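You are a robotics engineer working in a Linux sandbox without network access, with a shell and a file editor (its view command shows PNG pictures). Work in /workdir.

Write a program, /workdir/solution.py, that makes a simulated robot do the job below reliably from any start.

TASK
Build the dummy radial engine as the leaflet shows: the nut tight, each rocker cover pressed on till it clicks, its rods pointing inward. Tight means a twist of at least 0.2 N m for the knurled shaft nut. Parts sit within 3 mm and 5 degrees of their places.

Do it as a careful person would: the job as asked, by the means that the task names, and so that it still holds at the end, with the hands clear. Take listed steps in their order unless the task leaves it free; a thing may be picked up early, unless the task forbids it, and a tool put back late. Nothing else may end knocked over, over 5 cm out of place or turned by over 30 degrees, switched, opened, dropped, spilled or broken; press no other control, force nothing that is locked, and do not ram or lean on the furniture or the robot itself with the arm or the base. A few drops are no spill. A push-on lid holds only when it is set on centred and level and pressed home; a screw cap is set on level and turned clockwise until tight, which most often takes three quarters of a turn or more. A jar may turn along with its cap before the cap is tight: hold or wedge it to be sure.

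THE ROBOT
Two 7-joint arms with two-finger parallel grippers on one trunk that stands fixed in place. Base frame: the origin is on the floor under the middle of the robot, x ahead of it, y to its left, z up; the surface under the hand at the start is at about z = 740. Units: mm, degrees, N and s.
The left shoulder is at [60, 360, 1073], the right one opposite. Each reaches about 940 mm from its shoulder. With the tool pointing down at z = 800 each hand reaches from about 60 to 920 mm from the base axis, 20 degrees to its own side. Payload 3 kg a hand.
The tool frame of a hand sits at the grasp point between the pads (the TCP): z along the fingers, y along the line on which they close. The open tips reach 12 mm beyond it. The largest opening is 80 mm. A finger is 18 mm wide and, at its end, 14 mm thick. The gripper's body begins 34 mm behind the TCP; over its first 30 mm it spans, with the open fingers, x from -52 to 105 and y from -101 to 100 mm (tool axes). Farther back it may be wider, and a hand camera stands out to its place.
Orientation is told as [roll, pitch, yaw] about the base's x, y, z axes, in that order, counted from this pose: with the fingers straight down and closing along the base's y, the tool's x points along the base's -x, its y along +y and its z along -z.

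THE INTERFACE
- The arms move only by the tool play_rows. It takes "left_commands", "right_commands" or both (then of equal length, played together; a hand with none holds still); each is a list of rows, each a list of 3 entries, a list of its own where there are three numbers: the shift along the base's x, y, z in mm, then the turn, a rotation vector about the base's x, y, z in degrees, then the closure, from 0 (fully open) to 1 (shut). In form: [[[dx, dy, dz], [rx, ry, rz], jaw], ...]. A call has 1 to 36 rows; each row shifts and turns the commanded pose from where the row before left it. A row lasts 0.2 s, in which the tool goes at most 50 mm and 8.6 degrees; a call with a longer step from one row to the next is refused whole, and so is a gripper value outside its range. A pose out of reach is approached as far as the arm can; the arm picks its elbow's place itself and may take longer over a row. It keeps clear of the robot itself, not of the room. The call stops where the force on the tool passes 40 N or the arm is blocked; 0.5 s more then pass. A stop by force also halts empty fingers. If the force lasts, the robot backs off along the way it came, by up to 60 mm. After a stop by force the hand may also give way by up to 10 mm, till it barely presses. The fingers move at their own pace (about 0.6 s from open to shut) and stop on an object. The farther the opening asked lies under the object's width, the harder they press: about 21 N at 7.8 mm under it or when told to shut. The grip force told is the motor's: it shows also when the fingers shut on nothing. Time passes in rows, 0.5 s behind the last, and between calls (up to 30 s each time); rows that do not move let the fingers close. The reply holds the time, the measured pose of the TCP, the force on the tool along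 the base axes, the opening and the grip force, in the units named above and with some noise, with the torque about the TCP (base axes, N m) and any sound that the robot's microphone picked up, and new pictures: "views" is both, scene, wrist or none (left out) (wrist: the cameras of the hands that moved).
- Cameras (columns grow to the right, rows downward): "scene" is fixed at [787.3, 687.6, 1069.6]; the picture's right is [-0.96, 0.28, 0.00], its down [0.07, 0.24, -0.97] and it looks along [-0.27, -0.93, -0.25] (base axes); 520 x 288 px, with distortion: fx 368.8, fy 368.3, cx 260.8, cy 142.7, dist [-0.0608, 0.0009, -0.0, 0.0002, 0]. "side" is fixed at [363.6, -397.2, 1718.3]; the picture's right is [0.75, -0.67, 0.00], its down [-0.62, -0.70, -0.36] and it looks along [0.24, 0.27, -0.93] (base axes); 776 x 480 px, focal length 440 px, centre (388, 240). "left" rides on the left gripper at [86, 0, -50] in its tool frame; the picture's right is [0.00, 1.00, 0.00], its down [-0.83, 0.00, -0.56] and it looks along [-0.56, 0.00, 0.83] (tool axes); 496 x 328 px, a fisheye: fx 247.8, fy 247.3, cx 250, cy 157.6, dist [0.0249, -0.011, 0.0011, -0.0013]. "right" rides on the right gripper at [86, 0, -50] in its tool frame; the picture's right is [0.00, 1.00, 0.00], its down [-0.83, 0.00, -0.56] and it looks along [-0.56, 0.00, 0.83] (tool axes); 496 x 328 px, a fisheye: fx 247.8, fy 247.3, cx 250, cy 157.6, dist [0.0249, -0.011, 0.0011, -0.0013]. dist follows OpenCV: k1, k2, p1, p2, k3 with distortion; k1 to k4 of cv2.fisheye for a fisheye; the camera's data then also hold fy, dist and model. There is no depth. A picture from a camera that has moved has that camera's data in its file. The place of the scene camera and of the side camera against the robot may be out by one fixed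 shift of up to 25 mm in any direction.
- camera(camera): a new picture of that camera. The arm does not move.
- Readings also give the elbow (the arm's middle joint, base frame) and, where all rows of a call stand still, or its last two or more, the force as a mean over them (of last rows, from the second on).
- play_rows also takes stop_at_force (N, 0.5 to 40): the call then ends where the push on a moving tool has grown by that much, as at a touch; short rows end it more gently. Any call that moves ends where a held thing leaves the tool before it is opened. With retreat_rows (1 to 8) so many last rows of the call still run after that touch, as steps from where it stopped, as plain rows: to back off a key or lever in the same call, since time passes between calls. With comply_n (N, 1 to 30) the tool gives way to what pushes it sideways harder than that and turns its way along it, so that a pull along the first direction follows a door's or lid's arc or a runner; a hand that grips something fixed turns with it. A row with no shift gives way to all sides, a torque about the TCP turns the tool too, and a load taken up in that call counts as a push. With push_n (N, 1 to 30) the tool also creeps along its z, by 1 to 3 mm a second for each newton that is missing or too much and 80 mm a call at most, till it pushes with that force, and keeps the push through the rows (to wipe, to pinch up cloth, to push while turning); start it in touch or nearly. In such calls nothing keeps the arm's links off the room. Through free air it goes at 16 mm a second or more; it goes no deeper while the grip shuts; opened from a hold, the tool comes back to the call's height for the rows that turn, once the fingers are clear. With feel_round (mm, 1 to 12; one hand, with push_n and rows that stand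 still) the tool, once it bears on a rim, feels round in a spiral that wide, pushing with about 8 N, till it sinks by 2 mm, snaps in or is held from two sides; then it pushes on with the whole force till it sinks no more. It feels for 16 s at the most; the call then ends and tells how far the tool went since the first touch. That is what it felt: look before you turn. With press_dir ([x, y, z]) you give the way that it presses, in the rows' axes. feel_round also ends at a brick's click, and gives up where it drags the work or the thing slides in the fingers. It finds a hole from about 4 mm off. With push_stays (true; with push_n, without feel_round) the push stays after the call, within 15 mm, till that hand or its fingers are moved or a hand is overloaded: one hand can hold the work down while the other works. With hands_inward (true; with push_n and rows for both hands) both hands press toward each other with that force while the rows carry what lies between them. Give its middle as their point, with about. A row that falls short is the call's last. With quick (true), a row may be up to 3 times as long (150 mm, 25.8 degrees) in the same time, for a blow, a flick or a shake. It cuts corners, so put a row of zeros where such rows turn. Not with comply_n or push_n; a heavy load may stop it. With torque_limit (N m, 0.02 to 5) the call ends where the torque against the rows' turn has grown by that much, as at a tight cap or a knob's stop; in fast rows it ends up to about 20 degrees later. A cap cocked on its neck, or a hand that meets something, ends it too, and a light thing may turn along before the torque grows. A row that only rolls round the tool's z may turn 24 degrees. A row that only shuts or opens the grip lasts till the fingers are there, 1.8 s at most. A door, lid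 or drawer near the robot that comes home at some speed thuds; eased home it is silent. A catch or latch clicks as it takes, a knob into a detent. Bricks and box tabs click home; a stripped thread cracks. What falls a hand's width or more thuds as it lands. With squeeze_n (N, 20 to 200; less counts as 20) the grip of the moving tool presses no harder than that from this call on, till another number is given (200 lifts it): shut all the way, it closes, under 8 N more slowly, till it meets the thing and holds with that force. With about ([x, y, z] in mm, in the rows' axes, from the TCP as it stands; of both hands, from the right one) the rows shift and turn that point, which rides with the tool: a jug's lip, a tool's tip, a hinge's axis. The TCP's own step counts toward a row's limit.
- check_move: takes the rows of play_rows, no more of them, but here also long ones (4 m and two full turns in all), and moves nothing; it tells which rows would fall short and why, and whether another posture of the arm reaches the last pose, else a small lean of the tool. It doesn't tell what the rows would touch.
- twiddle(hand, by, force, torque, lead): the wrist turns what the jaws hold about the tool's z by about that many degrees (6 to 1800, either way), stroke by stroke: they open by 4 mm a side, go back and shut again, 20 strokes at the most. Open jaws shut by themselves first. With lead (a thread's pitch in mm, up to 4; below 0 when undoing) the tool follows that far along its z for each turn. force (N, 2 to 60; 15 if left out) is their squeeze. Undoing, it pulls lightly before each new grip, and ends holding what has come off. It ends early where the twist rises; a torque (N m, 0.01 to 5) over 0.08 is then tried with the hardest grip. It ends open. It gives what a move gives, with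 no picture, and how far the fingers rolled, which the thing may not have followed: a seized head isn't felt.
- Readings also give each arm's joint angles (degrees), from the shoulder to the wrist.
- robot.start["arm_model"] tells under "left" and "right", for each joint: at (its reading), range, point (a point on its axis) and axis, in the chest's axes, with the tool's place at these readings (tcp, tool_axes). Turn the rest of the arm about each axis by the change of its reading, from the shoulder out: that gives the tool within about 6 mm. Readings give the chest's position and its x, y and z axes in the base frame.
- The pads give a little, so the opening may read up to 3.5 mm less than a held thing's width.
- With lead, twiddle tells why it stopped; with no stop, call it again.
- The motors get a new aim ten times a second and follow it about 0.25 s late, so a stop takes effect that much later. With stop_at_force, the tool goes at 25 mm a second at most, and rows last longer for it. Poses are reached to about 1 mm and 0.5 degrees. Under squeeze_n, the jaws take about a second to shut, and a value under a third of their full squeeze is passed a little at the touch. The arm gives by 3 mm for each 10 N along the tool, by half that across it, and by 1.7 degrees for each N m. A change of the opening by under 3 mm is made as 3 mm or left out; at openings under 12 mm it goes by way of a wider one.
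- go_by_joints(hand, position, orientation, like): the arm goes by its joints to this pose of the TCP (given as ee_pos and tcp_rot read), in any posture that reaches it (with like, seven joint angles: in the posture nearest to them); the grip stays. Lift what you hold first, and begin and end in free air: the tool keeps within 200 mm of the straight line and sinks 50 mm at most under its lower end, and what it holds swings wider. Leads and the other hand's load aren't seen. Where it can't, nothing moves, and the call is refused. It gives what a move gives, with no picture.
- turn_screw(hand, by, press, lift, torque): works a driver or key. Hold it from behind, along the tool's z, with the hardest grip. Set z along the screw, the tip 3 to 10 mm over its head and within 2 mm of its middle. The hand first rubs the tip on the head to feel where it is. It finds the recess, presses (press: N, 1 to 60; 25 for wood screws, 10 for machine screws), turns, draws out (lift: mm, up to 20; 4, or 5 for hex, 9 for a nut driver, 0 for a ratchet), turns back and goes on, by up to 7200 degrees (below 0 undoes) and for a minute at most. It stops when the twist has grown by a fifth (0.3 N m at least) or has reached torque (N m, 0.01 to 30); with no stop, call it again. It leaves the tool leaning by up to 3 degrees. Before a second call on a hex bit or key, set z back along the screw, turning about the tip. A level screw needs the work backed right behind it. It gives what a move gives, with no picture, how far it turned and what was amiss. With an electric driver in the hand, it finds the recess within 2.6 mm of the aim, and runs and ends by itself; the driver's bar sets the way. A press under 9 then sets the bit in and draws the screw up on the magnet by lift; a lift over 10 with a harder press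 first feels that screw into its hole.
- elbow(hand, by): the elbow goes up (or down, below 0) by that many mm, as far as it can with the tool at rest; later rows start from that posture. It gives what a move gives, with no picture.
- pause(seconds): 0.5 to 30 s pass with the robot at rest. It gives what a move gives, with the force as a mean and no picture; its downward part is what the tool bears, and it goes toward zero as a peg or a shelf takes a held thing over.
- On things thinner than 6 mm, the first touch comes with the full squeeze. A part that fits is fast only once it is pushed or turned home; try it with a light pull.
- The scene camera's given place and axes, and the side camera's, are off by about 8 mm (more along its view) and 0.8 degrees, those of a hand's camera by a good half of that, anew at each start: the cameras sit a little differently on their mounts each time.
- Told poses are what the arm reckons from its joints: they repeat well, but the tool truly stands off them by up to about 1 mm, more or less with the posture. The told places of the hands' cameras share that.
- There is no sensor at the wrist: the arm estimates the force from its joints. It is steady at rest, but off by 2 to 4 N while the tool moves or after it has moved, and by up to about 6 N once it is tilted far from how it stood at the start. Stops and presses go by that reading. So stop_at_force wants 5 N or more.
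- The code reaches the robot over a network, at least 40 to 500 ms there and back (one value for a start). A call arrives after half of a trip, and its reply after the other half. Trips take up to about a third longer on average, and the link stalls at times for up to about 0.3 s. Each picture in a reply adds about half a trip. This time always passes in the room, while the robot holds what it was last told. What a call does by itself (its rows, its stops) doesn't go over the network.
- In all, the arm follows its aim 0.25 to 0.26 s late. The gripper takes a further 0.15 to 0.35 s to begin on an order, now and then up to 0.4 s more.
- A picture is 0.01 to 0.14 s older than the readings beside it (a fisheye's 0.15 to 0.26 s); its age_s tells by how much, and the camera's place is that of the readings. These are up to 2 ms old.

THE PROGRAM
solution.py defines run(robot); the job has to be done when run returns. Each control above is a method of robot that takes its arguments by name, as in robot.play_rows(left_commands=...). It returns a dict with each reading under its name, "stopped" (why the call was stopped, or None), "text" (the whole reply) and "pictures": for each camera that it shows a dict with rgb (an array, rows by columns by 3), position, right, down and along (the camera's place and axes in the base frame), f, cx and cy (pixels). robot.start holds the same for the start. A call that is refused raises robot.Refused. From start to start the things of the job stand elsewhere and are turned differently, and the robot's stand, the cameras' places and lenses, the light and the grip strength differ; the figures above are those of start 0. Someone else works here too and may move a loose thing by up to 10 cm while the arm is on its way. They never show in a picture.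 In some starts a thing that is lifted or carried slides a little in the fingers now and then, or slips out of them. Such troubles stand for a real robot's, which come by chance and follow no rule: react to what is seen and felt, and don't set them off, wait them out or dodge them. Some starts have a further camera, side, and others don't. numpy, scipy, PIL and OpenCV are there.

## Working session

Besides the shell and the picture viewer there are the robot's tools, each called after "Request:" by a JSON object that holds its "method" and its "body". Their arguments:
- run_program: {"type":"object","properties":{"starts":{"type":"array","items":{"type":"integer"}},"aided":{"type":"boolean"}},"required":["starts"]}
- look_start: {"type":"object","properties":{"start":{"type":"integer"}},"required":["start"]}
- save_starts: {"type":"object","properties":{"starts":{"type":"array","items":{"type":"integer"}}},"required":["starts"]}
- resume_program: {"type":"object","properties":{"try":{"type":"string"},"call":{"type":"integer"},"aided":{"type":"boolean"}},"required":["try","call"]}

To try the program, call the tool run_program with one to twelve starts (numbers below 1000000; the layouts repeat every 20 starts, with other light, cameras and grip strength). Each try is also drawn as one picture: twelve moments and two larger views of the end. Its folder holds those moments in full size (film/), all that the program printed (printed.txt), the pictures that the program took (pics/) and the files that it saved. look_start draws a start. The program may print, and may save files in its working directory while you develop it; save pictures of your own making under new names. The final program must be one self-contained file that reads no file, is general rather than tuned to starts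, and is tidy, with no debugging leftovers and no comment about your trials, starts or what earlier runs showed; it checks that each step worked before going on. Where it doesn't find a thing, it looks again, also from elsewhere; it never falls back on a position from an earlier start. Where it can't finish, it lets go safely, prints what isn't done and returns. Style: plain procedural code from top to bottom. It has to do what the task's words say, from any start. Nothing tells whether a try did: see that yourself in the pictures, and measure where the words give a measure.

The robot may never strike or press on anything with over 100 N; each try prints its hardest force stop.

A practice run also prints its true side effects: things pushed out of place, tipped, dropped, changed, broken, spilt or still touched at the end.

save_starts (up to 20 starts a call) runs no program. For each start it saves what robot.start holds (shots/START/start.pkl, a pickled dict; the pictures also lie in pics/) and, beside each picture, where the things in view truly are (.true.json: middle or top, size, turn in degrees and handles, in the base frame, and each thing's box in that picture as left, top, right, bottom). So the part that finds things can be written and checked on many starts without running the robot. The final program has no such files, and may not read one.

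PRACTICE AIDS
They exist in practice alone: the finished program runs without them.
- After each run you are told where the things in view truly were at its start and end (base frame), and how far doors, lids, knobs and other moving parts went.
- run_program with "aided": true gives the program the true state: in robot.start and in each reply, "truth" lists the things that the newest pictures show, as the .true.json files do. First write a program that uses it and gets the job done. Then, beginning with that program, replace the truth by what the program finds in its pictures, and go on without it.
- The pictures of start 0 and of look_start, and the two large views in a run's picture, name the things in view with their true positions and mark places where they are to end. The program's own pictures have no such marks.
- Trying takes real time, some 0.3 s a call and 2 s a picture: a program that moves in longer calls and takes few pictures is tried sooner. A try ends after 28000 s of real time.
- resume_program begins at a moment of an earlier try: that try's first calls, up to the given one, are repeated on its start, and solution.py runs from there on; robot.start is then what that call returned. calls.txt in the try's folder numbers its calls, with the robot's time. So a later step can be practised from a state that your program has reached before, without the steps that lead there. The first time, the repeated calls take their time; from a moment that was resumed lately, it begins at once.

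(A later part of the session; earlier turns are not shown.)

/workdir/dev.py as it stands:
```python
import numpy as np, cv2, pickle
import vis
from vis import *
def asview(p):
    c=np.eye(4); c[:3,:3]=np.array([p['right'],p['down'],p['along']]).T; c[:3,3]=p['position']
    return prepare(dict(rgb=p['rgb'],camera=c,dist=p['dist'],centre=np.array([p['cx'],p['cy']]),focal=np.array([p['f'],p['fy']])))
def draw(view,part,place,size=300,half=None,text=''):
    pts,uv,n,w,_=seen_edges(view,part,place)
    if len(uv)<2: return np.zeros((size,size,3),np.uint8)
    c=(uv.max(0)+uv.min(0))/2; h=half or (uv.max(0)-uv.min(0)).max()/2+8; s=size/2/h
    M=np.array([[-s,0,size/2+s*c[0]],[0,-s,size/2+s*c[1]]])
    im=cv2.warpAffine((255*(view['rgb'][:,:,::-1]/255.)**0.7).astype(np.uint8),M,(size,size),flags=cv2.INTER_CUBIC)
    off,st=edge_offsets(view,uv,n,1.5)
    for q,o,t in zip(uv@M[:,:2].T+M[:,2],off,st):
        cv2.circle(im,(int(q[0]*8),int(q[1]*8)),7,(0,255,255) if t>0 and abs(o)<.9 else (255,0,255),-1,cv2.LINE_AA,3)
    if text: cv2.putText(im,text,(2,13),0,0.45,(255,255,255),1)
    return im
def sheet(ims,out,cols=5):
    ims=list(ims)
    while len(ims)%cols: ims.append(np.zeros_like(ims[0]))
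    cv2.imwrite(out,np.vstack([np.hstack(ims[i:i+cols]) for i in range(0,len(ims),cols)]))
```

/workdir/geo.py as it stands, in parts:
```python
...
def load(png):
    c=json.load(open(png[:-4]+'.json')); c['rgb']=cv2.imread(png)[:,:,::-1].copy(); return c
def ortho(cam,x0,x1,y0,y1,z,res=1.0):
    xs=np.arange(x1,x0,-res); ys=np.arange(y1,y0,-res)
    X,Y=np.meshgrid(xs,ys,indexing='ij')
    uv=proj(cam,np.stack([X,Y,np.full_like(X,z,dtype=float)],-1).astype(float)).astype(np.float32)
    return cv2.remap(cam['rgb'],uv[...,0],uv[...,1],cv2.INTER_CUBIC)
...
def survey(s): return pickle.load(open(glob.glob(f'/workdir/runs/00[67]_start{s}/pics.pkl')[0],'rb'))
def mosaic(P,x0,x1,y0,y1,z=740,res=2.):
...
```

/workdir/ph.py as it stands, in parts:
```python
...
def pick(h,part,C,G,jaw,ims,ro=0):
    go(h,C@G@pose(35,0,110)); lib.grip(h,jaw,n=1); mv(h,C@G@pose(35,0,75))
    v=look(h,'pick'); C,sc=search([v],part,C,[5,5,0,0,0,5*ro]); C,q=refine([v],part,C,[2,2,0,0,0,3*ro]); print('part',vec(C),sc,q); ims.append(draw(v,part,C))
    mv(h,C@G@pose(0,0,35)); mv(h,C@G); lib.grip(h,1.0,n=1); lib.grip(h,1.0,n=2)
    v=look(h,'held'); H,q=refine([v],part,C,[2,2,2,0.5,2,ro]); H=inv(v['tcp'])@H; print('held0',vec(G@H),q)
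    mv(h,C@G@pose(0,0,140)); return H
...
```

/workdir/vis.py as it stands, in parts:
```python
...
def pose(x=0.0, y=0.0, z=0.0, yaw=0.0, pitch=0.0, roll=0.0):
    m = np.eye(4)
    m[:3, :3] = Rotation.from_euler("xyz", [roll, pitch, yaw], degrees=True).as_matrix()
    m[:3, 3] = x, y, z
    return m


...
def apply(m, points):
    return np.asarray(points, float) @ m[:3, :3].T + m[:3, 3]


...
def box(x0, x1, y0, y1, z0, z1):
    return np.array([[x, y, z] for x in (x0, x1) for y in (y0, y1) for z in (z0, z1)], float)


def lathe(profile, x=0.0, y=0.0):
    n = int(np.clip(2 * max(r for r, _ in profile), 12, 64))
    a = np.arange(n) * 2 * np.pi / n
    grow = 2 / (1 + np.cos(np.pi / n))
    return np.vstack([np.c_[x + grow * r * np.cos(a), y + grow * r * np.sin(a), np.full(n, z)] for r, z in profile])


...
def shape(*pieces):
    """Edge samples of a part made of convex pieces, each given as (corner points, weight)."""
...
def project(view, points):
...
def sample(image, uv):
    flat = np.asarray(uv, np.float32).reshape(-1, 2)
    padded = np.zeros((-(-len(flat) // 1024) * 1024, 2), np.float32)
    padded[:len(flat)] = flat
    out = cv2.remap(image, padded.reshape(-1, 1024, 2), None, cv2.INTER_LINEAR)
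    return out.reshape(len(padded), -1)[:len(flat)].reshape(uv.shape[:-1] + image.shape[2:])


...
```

View /workdir/v/m1.png

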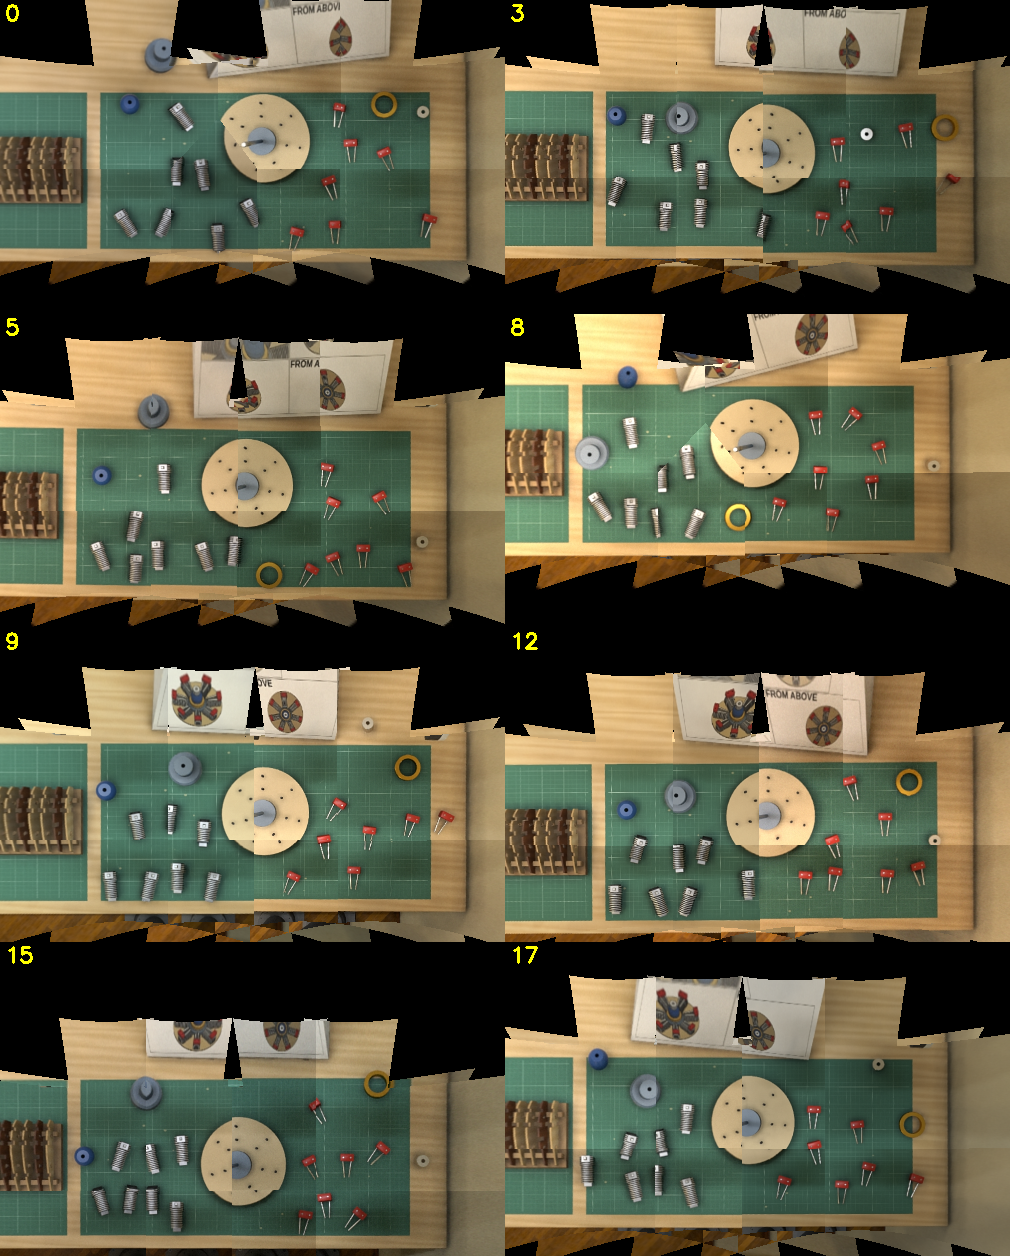

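View /workdir/v/m2.png

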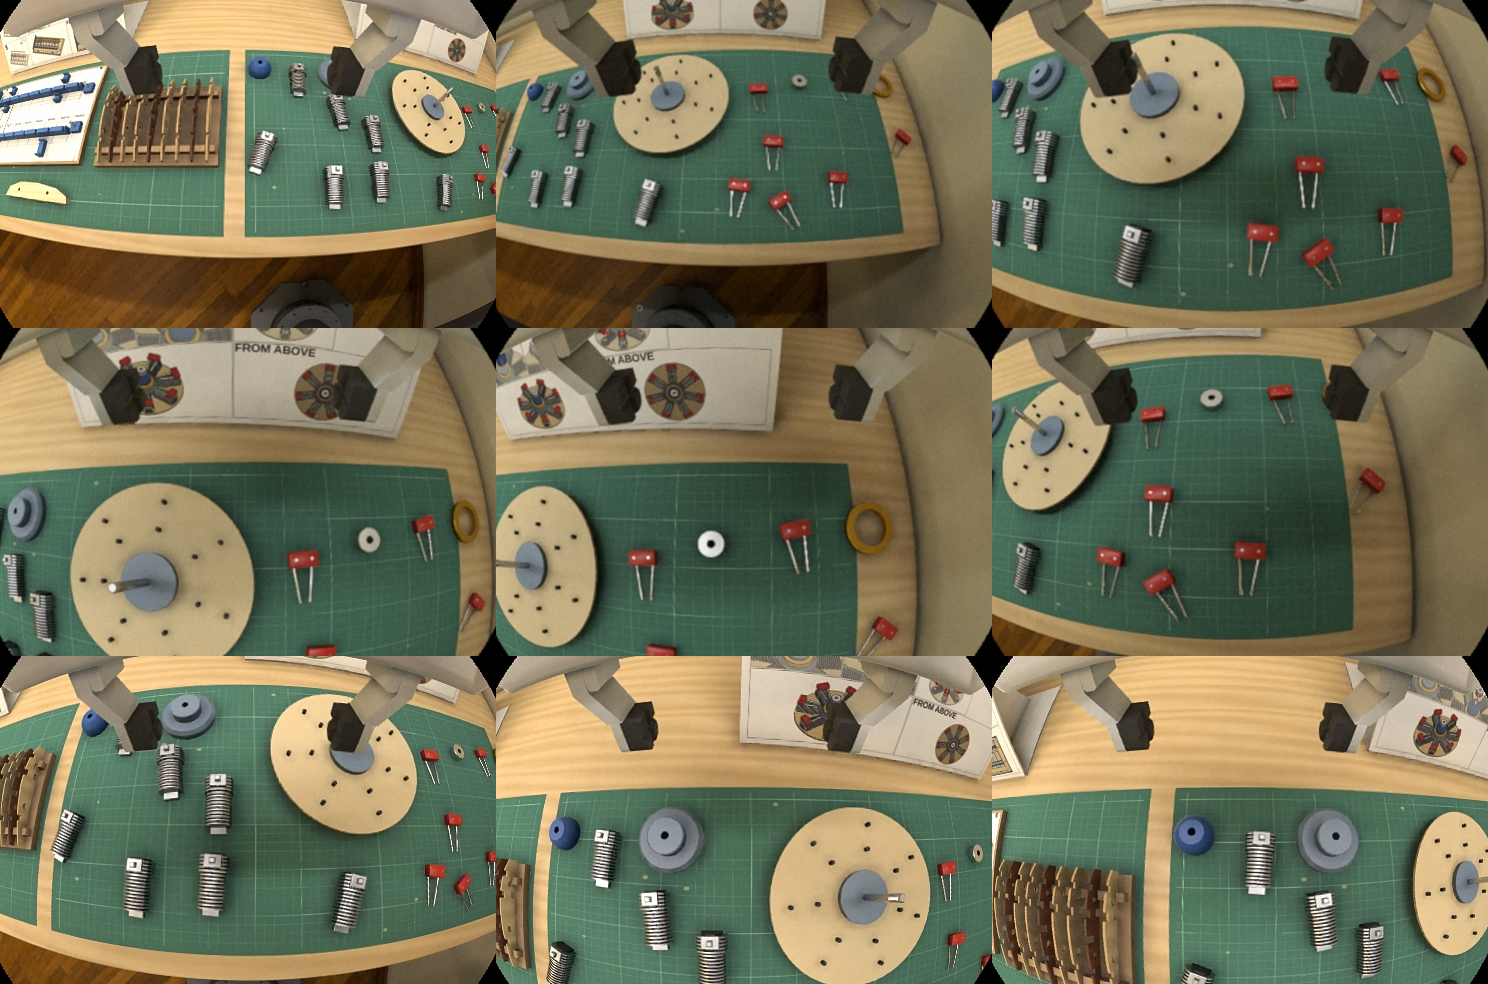

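```bash
cd /workdir && ls -la --time-style=full-iso runs/017_start19 | head -12; cat > t.py <<'EOF'
from dev import *
import geo
m=pickle.load(open('shots/0/start.pkl','rb'))
print({k:np.round(v,2).tolist() for k,v in m['arm_model']['right'].items()})
print([k for k in m.keys()])
P=pickle.load(open('runs/017_start19/pics.pkl','rb')); Q=geo.survey(3)
def hand(o):
    h=o/2; out=[box(-32,32,-104,104,34,100)]
    for s in(-1,1):
        out+=[box(-9,9,s*h,s*(h+14),-12,10), np.vstack([box(-9,9,s*h,s*(h+16),5,8),box(-12,12,s*(h+18),s*(h+42),30,34)])]
    return out
ims=[]
for p in (P[0],P[2],P[4],Q[-1]):
    v=asview(p); r=p['rpy']; T=pose(*p['ee'],r[2],r[1],r[0]); im=cv2.resize(p['rgb'][:,:,::-1],None,fx=1.5,fy=1.5)
    for pts in hand(p['opening']):
        s=shape((pts,1)); uv=project(v,apply(T,s['point']))
        for q in uv*1.5: cv2.circle(im,(int(q[0]),int(q[1])),1,(0,255,255),-1)
    cv2.circle(im,(375,236),int(278*1.5),(255,0,255),1)
    ims.append(im)
sheet(ims,'v/m1.png',2)
EOF
python t.py
```

```text
total 9692
drwxr-xr-x  4 agent agent    4096 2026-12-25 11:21:42.665492567 +0000 .
drwxr-xr-x 49 agent agent    4096 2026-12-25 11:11:53.201464386 +0000 ..
-rw-r--r--  1 agent agent    8823 1970-01-01 00:00:00.000000000 +0000 calls.txt
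drwxr-xr-x  2 agent agent    4096 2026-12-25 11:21:42.645492566 +0000 film
-rw-r--r--  1 agent agent 1287133 1970-01-01 00:00:00.000000000 +0000 film.png
-rw-r--r--  1 agent agent 1740523 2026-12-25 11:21:03.249490682 +0000 fit.png
-rw-r--r--  1 agent agent   16247 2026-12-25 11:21:03.199620480 +0000 log.txt
drwxr-xr-x  2 agent agent    4096 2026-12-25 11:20:59.291548826 +0000 pics
-rw-r--r--  1 agent agent 6841873 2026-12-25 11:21:03.253490682 +0000 pics.pkl
-rw-r--r--  1 agent agent       0 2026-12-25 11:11:53.737835949 +0000 printed.txt
-rw-r--r--  1 agent agent    2384 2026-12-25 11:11:53.206188727 +0000 solution.pyTraceback (most recent call last):
  File "/workdir/t.py", line 4, in <module>
    print({k:np.round(v,2).tolist() for k,v in m['arm_model']['right'].items()})
             ~~~~~~~~^^^^^
    return _wrapfunc(a, 'round', decimals=decimals, out=out)
    return _wrapit(obj, method, *args, **kwds)
    result = getattr(arr, method)(*args, **kwds)
numpy._core._exceptions._UFuncOutputCastingError: Cannot cast ufunc 'multiply' output from dtype('float64') to dtype('bool') with casting rule 'same_kind'
```

View /workdir/v/m1.png

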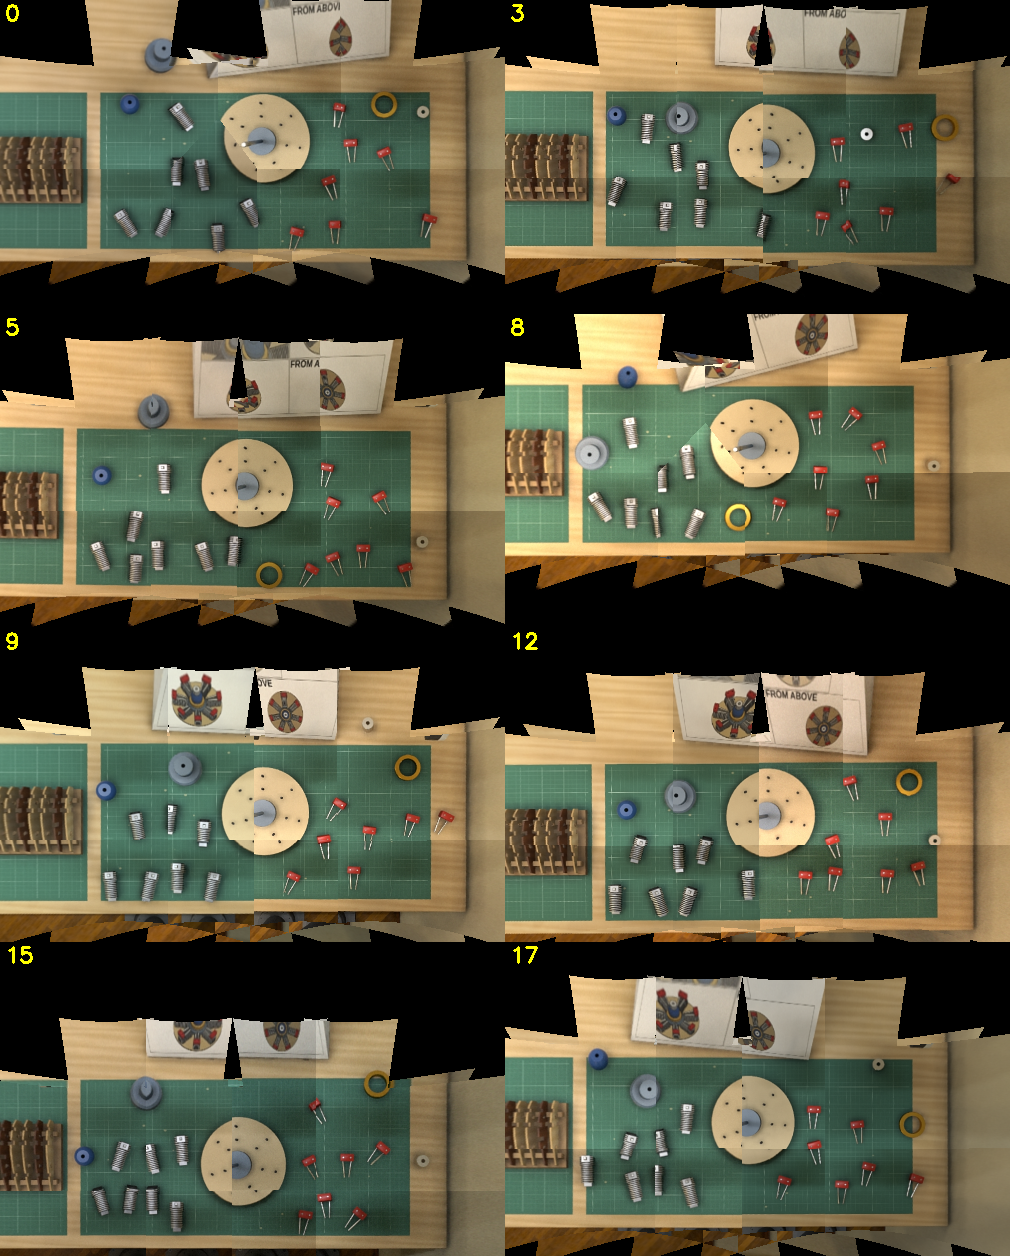

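```bash
cd /workdir && ls -l --time-style=full-iso runs/016_start19/{solution.py,log.txt} runs/017_start19/pics/*.png runs/009_start19/{solution.py,log.txt} runs/010_start19/{solution.py,log.txt} | awk '{print $7,$9}' | cut -c1-8,19- ; tail -1 runs/009_start19/calls.txt; sed -i "s/^print({k:np.round.*/print(m['arm_model']['right'])/" t.py && python t.py
```

```text
09:55:10 runs/009_start19/log.txt
09:51:23 runs/009_start19/solution.py
10:04:17 runs/010_start19/log.txt
09:58:20 runs/010_start19/solution.py
11:09:38 runs/016_start19/log.txt
11:03:04 runs/016_start19/solution.py
00:00:00 runs/017_start19/pics/338_right.png
00:00:00 runs/017_start19/pics/343_right.png
00:00:00 runs/017_start19/pics/348_right.png
00:00:00 runs/017_start19/pics/350_right.png
00:00:00 runs/017_start19/pics/368_right.png
00:00:00 runs/017_start19/pics/371_right.png
00:00:00 runs/017_start19/pics/402_right.png
00:00:00 runs/017_start19/pics/408_right.png
00:00:00 runs/017_start19/pics/413_right.png
00:00:00 runs/017_start19/pics/418_right.png
00:00:00 runs/017_start19/pics/420_right.png
00:00:00 runs/017_start19/pics/438_right.png
00:00:00 runs/017_start19/pics/441_right.png
00:00:00 runs/017_start19/pics/472_right.png
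87 146.5 s play_rows
{'at': [3.41, -24.44, 4.42, 155.34, 2.46, 49.03, 5.68], 'range': [[-164.0, 164.0], [-99.0, 99.0], [-164.0, 164.0], [6.0, 174.0], [-164.0, 164.0], [-33.0, 179.0], [-209.0, 119.0]], 'point': [[60.0, -360.0, 0.0], [60.0, -360.0, 0.0], [-70.5, -367.8, 287.7], [3.9, -357.0, 321.7], [345.8, -318.5, 132.4], [345.8, -318.5, 132.4], [433.4, -309.5, 25.4]], 'axis': [[0.0, 0.0, 1.0], [-0.0595, 0.9982, 0.0], [-0.413, -0.0246, 0.9104], [-0.1293, 0.9911, -0.0318], [0.7515, 0.0769, -0.6553], [-0.1013, 0.9949, 0.0006], [0.0005, 0.0007, -1.0]], 'slides': [False, False, False, False, False, False, False], 'tcp': [433.5, -309.4, -74.6], 'tool_axes': [[-1.0, -0.0023, -0.0005], [-0.0023, 1.0, 0.0007], [0.0005, 0.0007, -1.0]]}
['stopped', 'text', 'clock', 'left_ee_pos', 'left_tcp_rot', 'left_force', 'left_wrist_torque', 'left_opening', 'left_grasp_force', 'left_joint angles', 'left_elbow', 'right_ee_pos', 'right_tcp_rot', 'right_force', 'right_wrist_torque', 'right_opening', 'right_grasp_force', 'right_joint angles', 'right_elbow', 'chest position', 'chest axes', 'pictures', 'arm_model']
```

View /workdir/v/m1.png

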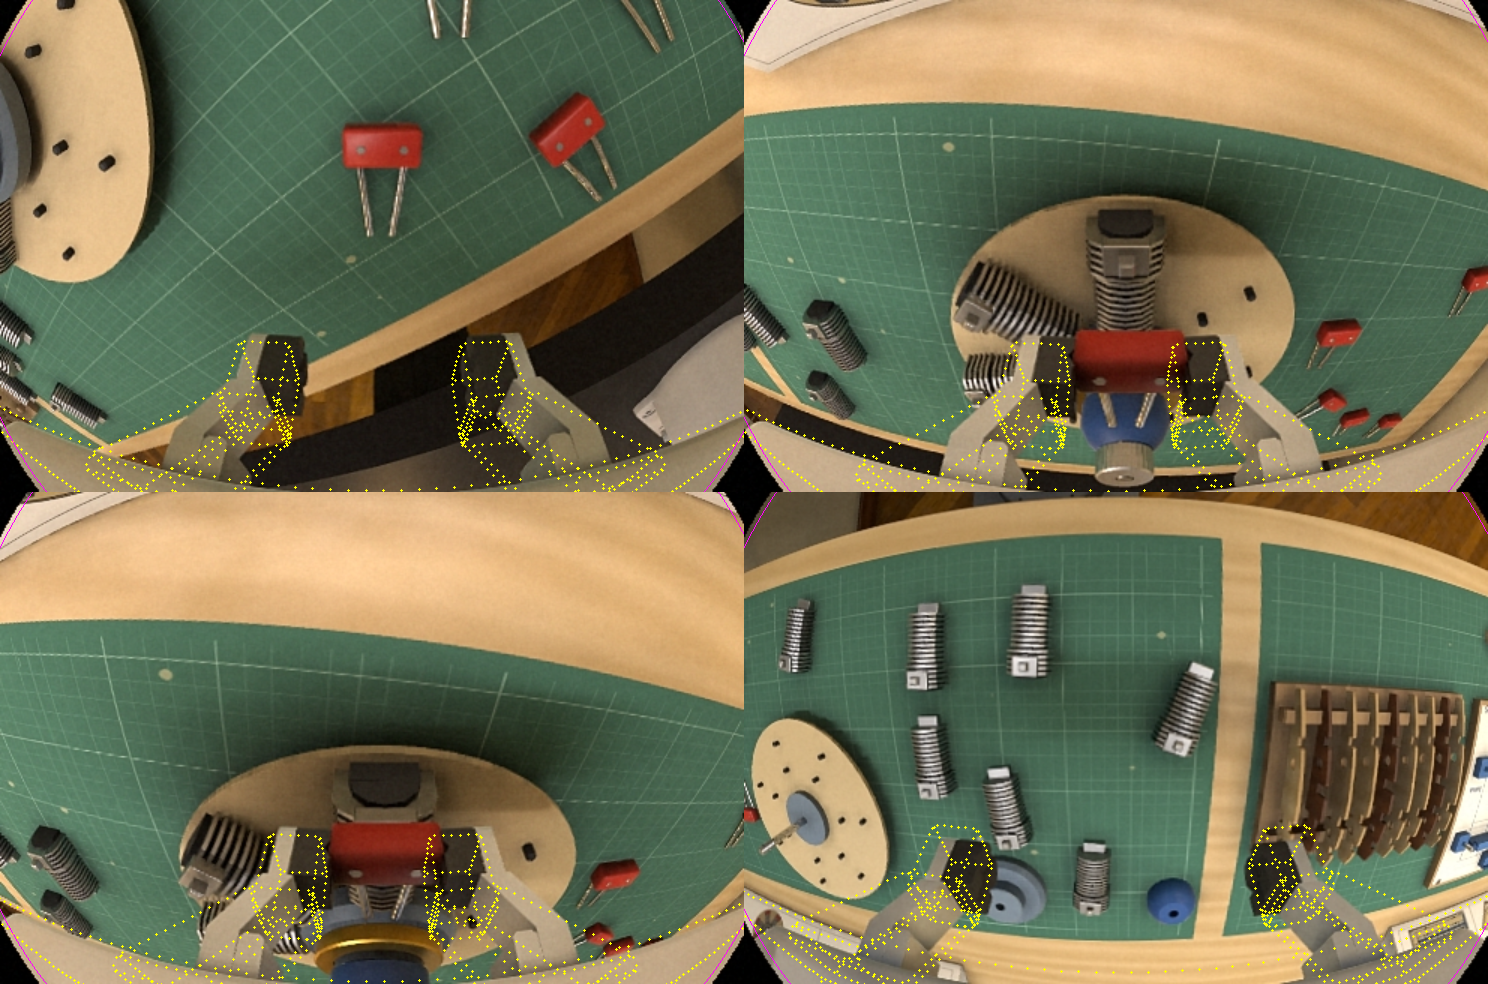

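```bash
cd /workdir && ls -l --time-style=full-iso runs/006_start*/{solution.py,pics.pkl} | awk '{print $7,$9}' | cut -c1-8,19- | sort | tr '\n' ';'; cat > t.py <<'EOF'
from dev import *
import geo, json, glob
st={}
for s in range(20):
    P=geo.survey(s); tr=[p for p in P if p['truth']][0]['truth']
    pl=[t for t in tr if 'backplate' in t['name']][0]['centre']
    for p in P:
        if p['tag']!='survey': continue
        v=asview(p); im=cv2.GaussianBlur(p['rgb'].astype(np.float32),(0,0),1)+5
        def add(n,pts,pick=None):
            uv=project(v,pts); ok=(uv[:,0]>30)&(uv[:,0]<466)&(uv[:,1]>10)&(uv[:,1]<215)
            if ok.all():
                c=sample(im,uv)
                if pick is not None: c=c[np.argsort(pick(c))[-len(c)//5:]]
                c=np.median(c,0); st.setdefault(n+p['cam'][0],[]).append([np.log(c[0]/c[1]),np.log(c[1]/c[2]),c[1]])
        g=np.array([[x,y,0] for x in range(-10,11,2) for y in range(-10,11,2)],float)
        for t in p['truth'] or tr:
            T=pose(*t['centre'][:2],740,t['yaw']); n=t['name']
            if 'cover' in n: add('cover',apply(T,g+[18.5,0,11]),lambda c:c[:,0]/c[:,1])
            if 'ring' in n: add('ring',apply(T,lathe([(21,8),(25,8),(29,8)])),lambda c:c[:,0]/c[:,2])
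            if 'housing' in n: add('housing',apply(T,g+[0,0,22]))
            if 'crank' in n: add('crank',apply(T,g+[0,0,28]))
            if 'cylinder' in n: add('cyl',apply(T,g*[1,.5,1]+[0,0,22]))
            if 'backplate' in n: add('plate',apply(T,g*.5+[66,0,20]))
        for dy in(-300,-200,200,300): add('mat',g*4+[pl[0]-40,pl[1]+dy,740],lambda c:-np.abs(c[:,1]/c[:,0]-np.median(c[:,1]/c[:,0])))
        add('woodR',g*[8,1,1]+[pl[0]-40,pl[1]-420,740]); add('wall',g*[8,1,1]+[pl[0]-40,pl[1]-520,740])
        add('woodB',g*[1,4,1]+[pl[0]+180,pl[1]+330,740]); add('leaf',g*[1,8,1]+[pl[0]+240,pl[1]-90,740],lambda c:c[:,1])
print()
for n in sorted(st):
    a=np.array(st[n]); print('%-9s'%n,len(a),'rg',np.percentile(a[:,0],[1,10,50,90,99]).round(2),'gb',np.percentile(a[:,1],[1,10,50,90,99]).round(2),'g',np.percentile(a[:,2],[1,50,99]).round())
EOF
python t.py
```

```text
09:30:13 runs/006_start2/solution.py;09:30:14 runs/006_start5/solution.py;09:30:14 runs/006_start8/solution.py;09:30:16 runs/006_start7/solution.py;09:30:41 runs/006_start0/solution.py;09:30:41 runs/006_start1/solution.py;09:30:41 runs/006_start3/solution.py;09:30:43 runs/006_start6/solution.py;09:30:52 runs/006_start8/pics.pkl;09:30:55 runs/006_start2/pics.pkl;09:30:57 runs/006_start7/pics.pkl;09:31:00 runs/006_start5/pics.pkl;09:31:05 runs/006_start4/solution.py;09:31:06 runs/006_start9/solution.py;09:31:16 runs/006_start1/pics.pkl;09:31:17 runs/006_start3/pics.pkl;09:31:18 runs/006_start0/pics.pkl;09:31:19 runs/006_start6/pics.pkl;09:31:34 runs/006_start4/pics.pkl;09:31:39 runs/006_start9/pics.pkl;
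coverl    47 rg [0.94 1.   1.08 1.14 1.17] gb [0.16 0.19 0.27 0.32 0.35] g [36. 60. 80.]
coverr    224 rg [0.79 0.88 1.04 1.13 1.18] gb [0.08 0.16 0.23 0.31 0.36] g [38. 58. 93.]
crankl    20 rg [-0.14 -0.12 -0.08 -0.05 -0.02] gb [-0.08 -0.07 -0.04  0.    0.01] g [115. 147. 200.]
crankr    1 rg [-0.16 -0.16 -0.16 -0.16 -0.16] gb [0.01 0.01 0.01 0.01 0.01] g [184. 184. 184.]
cyll      308 rg [-0.17 -0.04  0.    0.06  0.1 ] gb [-0.04 -0.02  0.03  0.11  0.21] g [ 87. 139. 198.]
cylr      59 rg [-0.32 -0.22 -0.02  0.03  0.08] gb [-0.03  0.    0.08  0.2   0.23] g [ 84. 131. 173.]
housingl  28 rg [-0.37 -0.29 -0.2  -0.16 -0.14] gb [-0.39 -0.33 -0.29 -0.23 -0.15] g [ 82. 115. 156.]
housingr  1 rg [-0.27 -0.27 -0.27 -0.27 -0.27] gb [0.07 0.07 0.07 0.07 0.07] g [123. 123. 123.]
matl      17 rg [-0.45 -0.43 -0.38 -0.35 -0.31] gb [0.12 0.14 0.18 0.22 0.23] g [ 86. 116. 147.]
matr      20 rg [-0.42 -0.41 -0.37 -0.31 -0.3 ] gb [0.15 0.16 0.22 0.25 0.28] g [ 81. 103. 131.]
platel    20 rg [0.03 0.07 0.12 0.17 0.19] gb [0.15 0.22 0.28 0.32 0.33] g [136. 180. 209.]
plater    40 rg [0.08 0.09 0.12 0.19 0.21] gb [0.21 0.23 0.28 0.35 0.38] g [144. 183. 230.]
ringl     4 rg [0.29 0.29 0.31 0.34 0.34] gb [1.04 1.05 1.08 1.17 1.19] g [ 91.  96. 161.]
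ringr     28 rg [0.09 0.25 0.3  0.36 0.39] gb [0.67 0.98 1.12 1.31 1.38] g [ 81. 120. 197.]
```

```bash
cd /workdir && sed -i "s/add('woodR',g\*\[8,1,1\]+\[pl\[0\]-40/add('woodR',g*[3,1,1]+[pl[0]-100/; s/add('wall',g\*\[8,1,1\]+\[pl\[0\]-40/add('wall',g*[3,1,1]+[pl[0]-100/; s/g\*\[1,4,1\]+\[pl\[0\]+180,pl\[1\]+330/g*[.5,4,1]+[pl[0]+145,pl[1]+330/; s/g\*\[1,8,1\]+\[pl\[0\]+240,pl\[1\]-90/g*[1,3,1]+[pl[0]+230,pl[1]-90/; s/uv\[:,1\]<215)/((uv[:,1]<215)|((np.abs(uv[:,0]-250)<60)\&(uv[:,1]<305)))/" t.py && python t.py | grep -E 'wood|wall|leaf'
cat > t2.py <<'EOF'
from dev import *
import geo
import matplotlib
EOF
python t2.py; cat > t2.py <<'EOF'
from dev import *
import geo
ims=[]
for s in range(20):
    P=geo.survey(s); tr=[p for p in P if p['truth']][0]['truth']
    pl=[t for t in tr if 'backplate' in t['name']][0]['centre']
    p=[p for p in P if p['tag']=='survey'][3]
    o=geo.ortho(p,pl[0]-200,pl[0]-40,pl[1]-560,pl[1]-340,740,1.0)
    pr=np.log(o.astype(float)+5).mean(0)
    c=np.full((90,220,3),255,np.uint8)
    for k,f in enumerate((pr[:,1]-pr[:,1].mean(),pr[:,0]-pr[:,2]-0.5)):
        cv2.polylines(c,[np.c_[np.arange(220),45-f*90].astype(np.int32)],False,[(0,0,0),(0,0,255)][k])
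    ims.append(np.vstack([o[40:120,:,::-1],c]))
sheet(ims,'v/m1.png',5)
EOF
python t2.py
```

```text
  File "/workdir/t.py", line 11
    uv=project(v,pts); ok=(uv[:,0]>30)&(uv[:,0]<466)&(uv[:,1]>10)&(((uv[:,1]<215)|((np.abs(uv[:,0]-250)<60)&(uv[:,1]<305)))
                                                                  ^
SyntaxError: '(' was never closed
Traceback (most recent call last):
  File "/workdir/t2.py", line 3, in <module>
    import matplotlib
ModuleNotFoundError: No module named 'matplotlib'
```

View /workdir/v/m1.png

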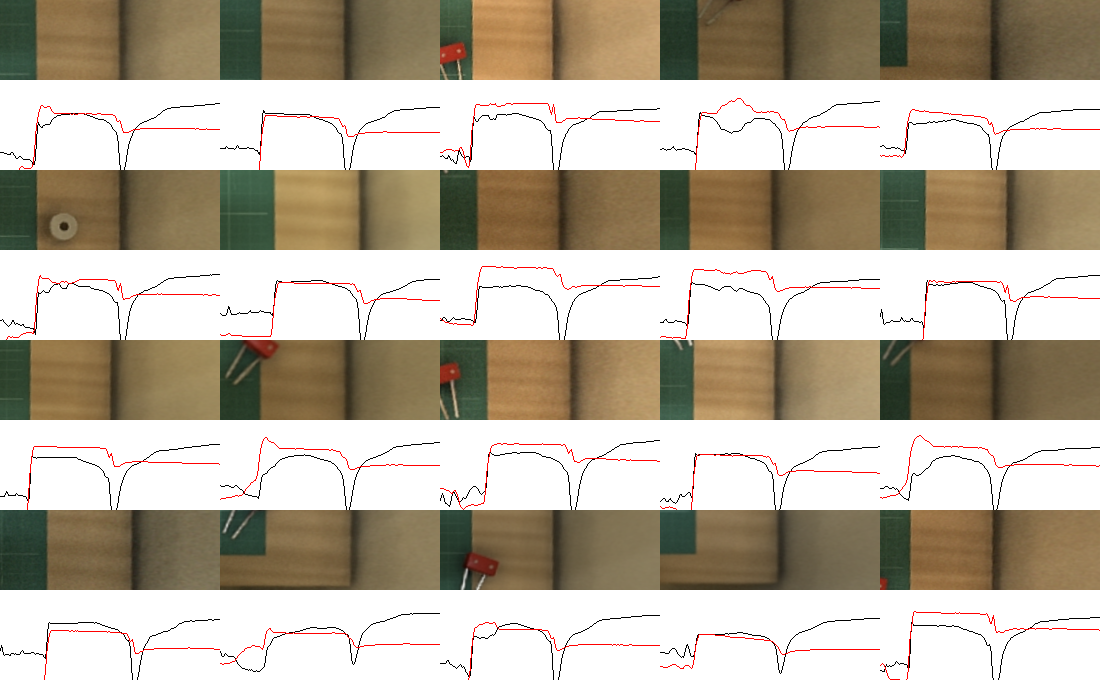

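```bash
cd /workdir && sed -i 's/&(((uv\[:,1\]<215)/\&((uv[:,1]<215)/' t.py && python t.py | grep -E 'wood|wall|leaf'
cat > t2.py <<'EOF'
from geo import *
ims=[]
for s in (0,2,5,7,9,12,13,15,16,17):
    P=[p for p in survey(s) if p['tag']=='survey']
    tr=[p for p in survey(s) if p['truth']][0]['truth']; pl=[t for t in tr if 'backplate' in t['name']][0]['centre']
    m=mosaic(P,pl[0]-280,pl[0]+320,pl[1]-480,pl[1]+620,res=3.)
    l=np.log(cv2.GaussianBlur(m.astype(np.float32),(0,0),1)+5); w=np.clip((l[...,0]-l[...,2])*300+60,0,255).astype(np.uint8)
    ims.append(np.hstack([m[:,:,::-1],cv2.applyColorMap(w,cv2.COLORMAP_TURBO)]))
cv2.imwrite('v/m1.png',np.vstack([np.hstack(ims[i:i+2]) for i in range(0,10,2)]))
EOF
python t2.py
```

```text
leafr     20 rg [-0.09  0.05  0.1   0.14  0.16] gb [0.08 0.11 0.15 0.33 0.36] g [124. 176. 215.]
wallr     20 rg [0.09 0.11 0.14 0.2  0.2 ] gb [0.26 0.29 0.36 0.39 0.41] g [106. 121. 157.]
woodBl    37 rg [-0.45 -0.42 -0.32  0.21  0.22] gb [-0.09 -0.04  0.2   0.4   0.41] g [ 92. 125. 202.]
woodRr    20 rg [0.17 0.18 0.22 0.28 0.29] gb [0.34 0.38 0.45 0.48 0.51] g [ 93. 113. 154.]
```

View /workdir/v/m1.png

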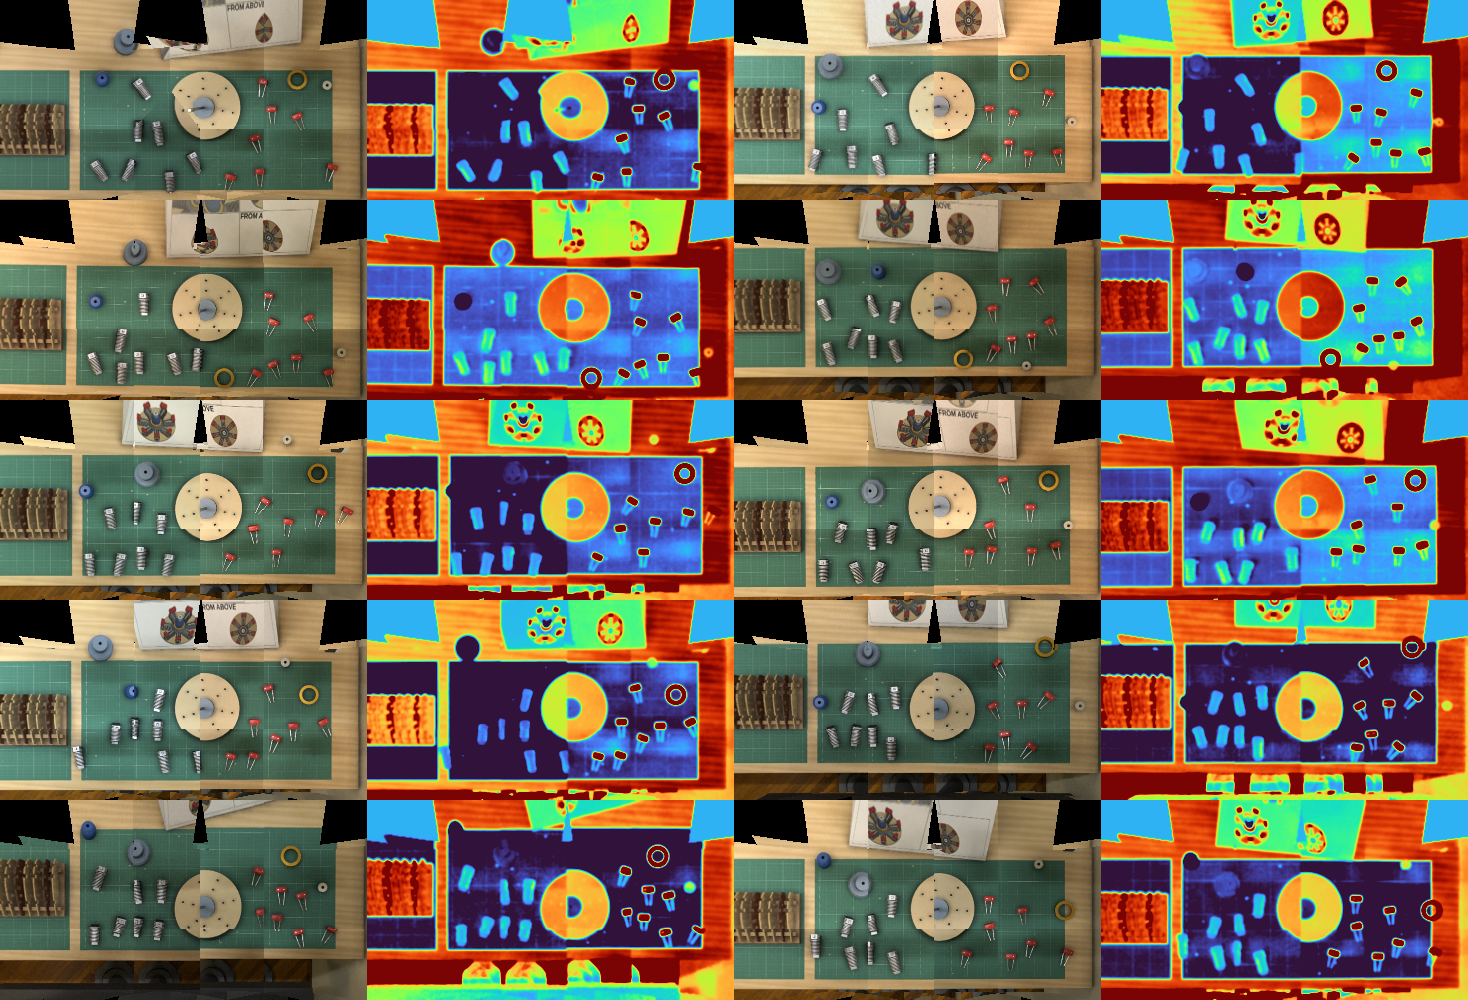

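```bash
cd /workdir && cat > t2.py <<'EOF'
from geo import *
ims=[]
for s in (13,17):
    P=[p for p in survey(s) if p['tag'] in('survey','first','start') and p['cam']=='left']
    tr=[p for p in survey(s) if p['truth']][0]['truth']; pl=[t for t in tr if 'backplate' in t['name']][0]['centre']
    print(pl,[np.round(p['position']).tolist() for p in P])
    V=[P[1],P[-1],P[-3]] if 0 else [P[1],P[-1],P[-4]]
    R=(pl[0]-230,pl[0]+60,pl[1]+330,pl[1]+650)
    cost=[]
    for z in range(736,860,2):
        o=[cv2.GaussianBlur(np.log(ortho(p,*R,z)[...,1].astype(np.float32)+10),(0,0),1) for p in V]
        o=[a-cv2.GaussianBlur(a,(0,0),6) for a in o]; o=[a/np.sqrt(cv2.GaussianBlur(a*a,(0,0),6)+1e-4) for a in o]
        cost.append(cv2.GaussianBlur(o[0]*o[1]+o[1]*o[2]*.5,(0,0),5))
    h=np.argmax(cost,0)*2-4
    print(h[120:170:10,90:200:10])
    ims.append(np.hstack([ortho(p,*R,740)[:,:,::-1] for p in V]+[cv2.applyColorMap(np.clip(h*2.5,0,255).astype(np.uint8),cv2.COLORMAP_TURBO)]))
im=np.vstack(ims); sc=cv2.imread('start0/pics/000_scene.png'); sc=cv2.resize(sc,(1280,708))
cv2.imwrite('v/m1.png',np.vstack([im,sc[150:]]))
EOF
python t2.py
```

```text
[496.0, -79.0, 787.0] [[520.0, 146.0, 1144.0], [359.0, 249.0, 1092.0], [345.0, 50.0, 1002.0], [515.0, 50.0, 1002.0], [516.0, 230.0, 1002.0], [346.0, 231.0, 1002.0]]
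[[44 38 44 14 40 92 40 40 40 46 34]
 [40 36 42 14 28 92 40 92 38 42 20]
 [30 32 34 14 26 92 32 32 34 36 18]
 [26 30 22 28 28 30 34 22 30 22 26]
 [24 30 30 30 26 32 30 24 28 24 22]]
[541.0, -85.0, 787.0] [[560.0, 177.0, 1105.0], [360.0, 249.0, 1092.0], [391.0, 45.0, 1002.0], [561.0, 44.0, 1002.0], [561.0, 224.0, 1002.0], [391.0, 224.0, 1002.0]]
[[118  40  46  20  90  92  44  38  40 102 100]
 [114  38   0  18  88  90  86  36  38  32  24]
 [ 32  36  38  26  32  -2  36  32  34  28  26]
 [ 28  34  26  34  30  34  34  26  30  28  32]
 [ 30  32  32  20  28  78  32  28  28  30  20]]
```

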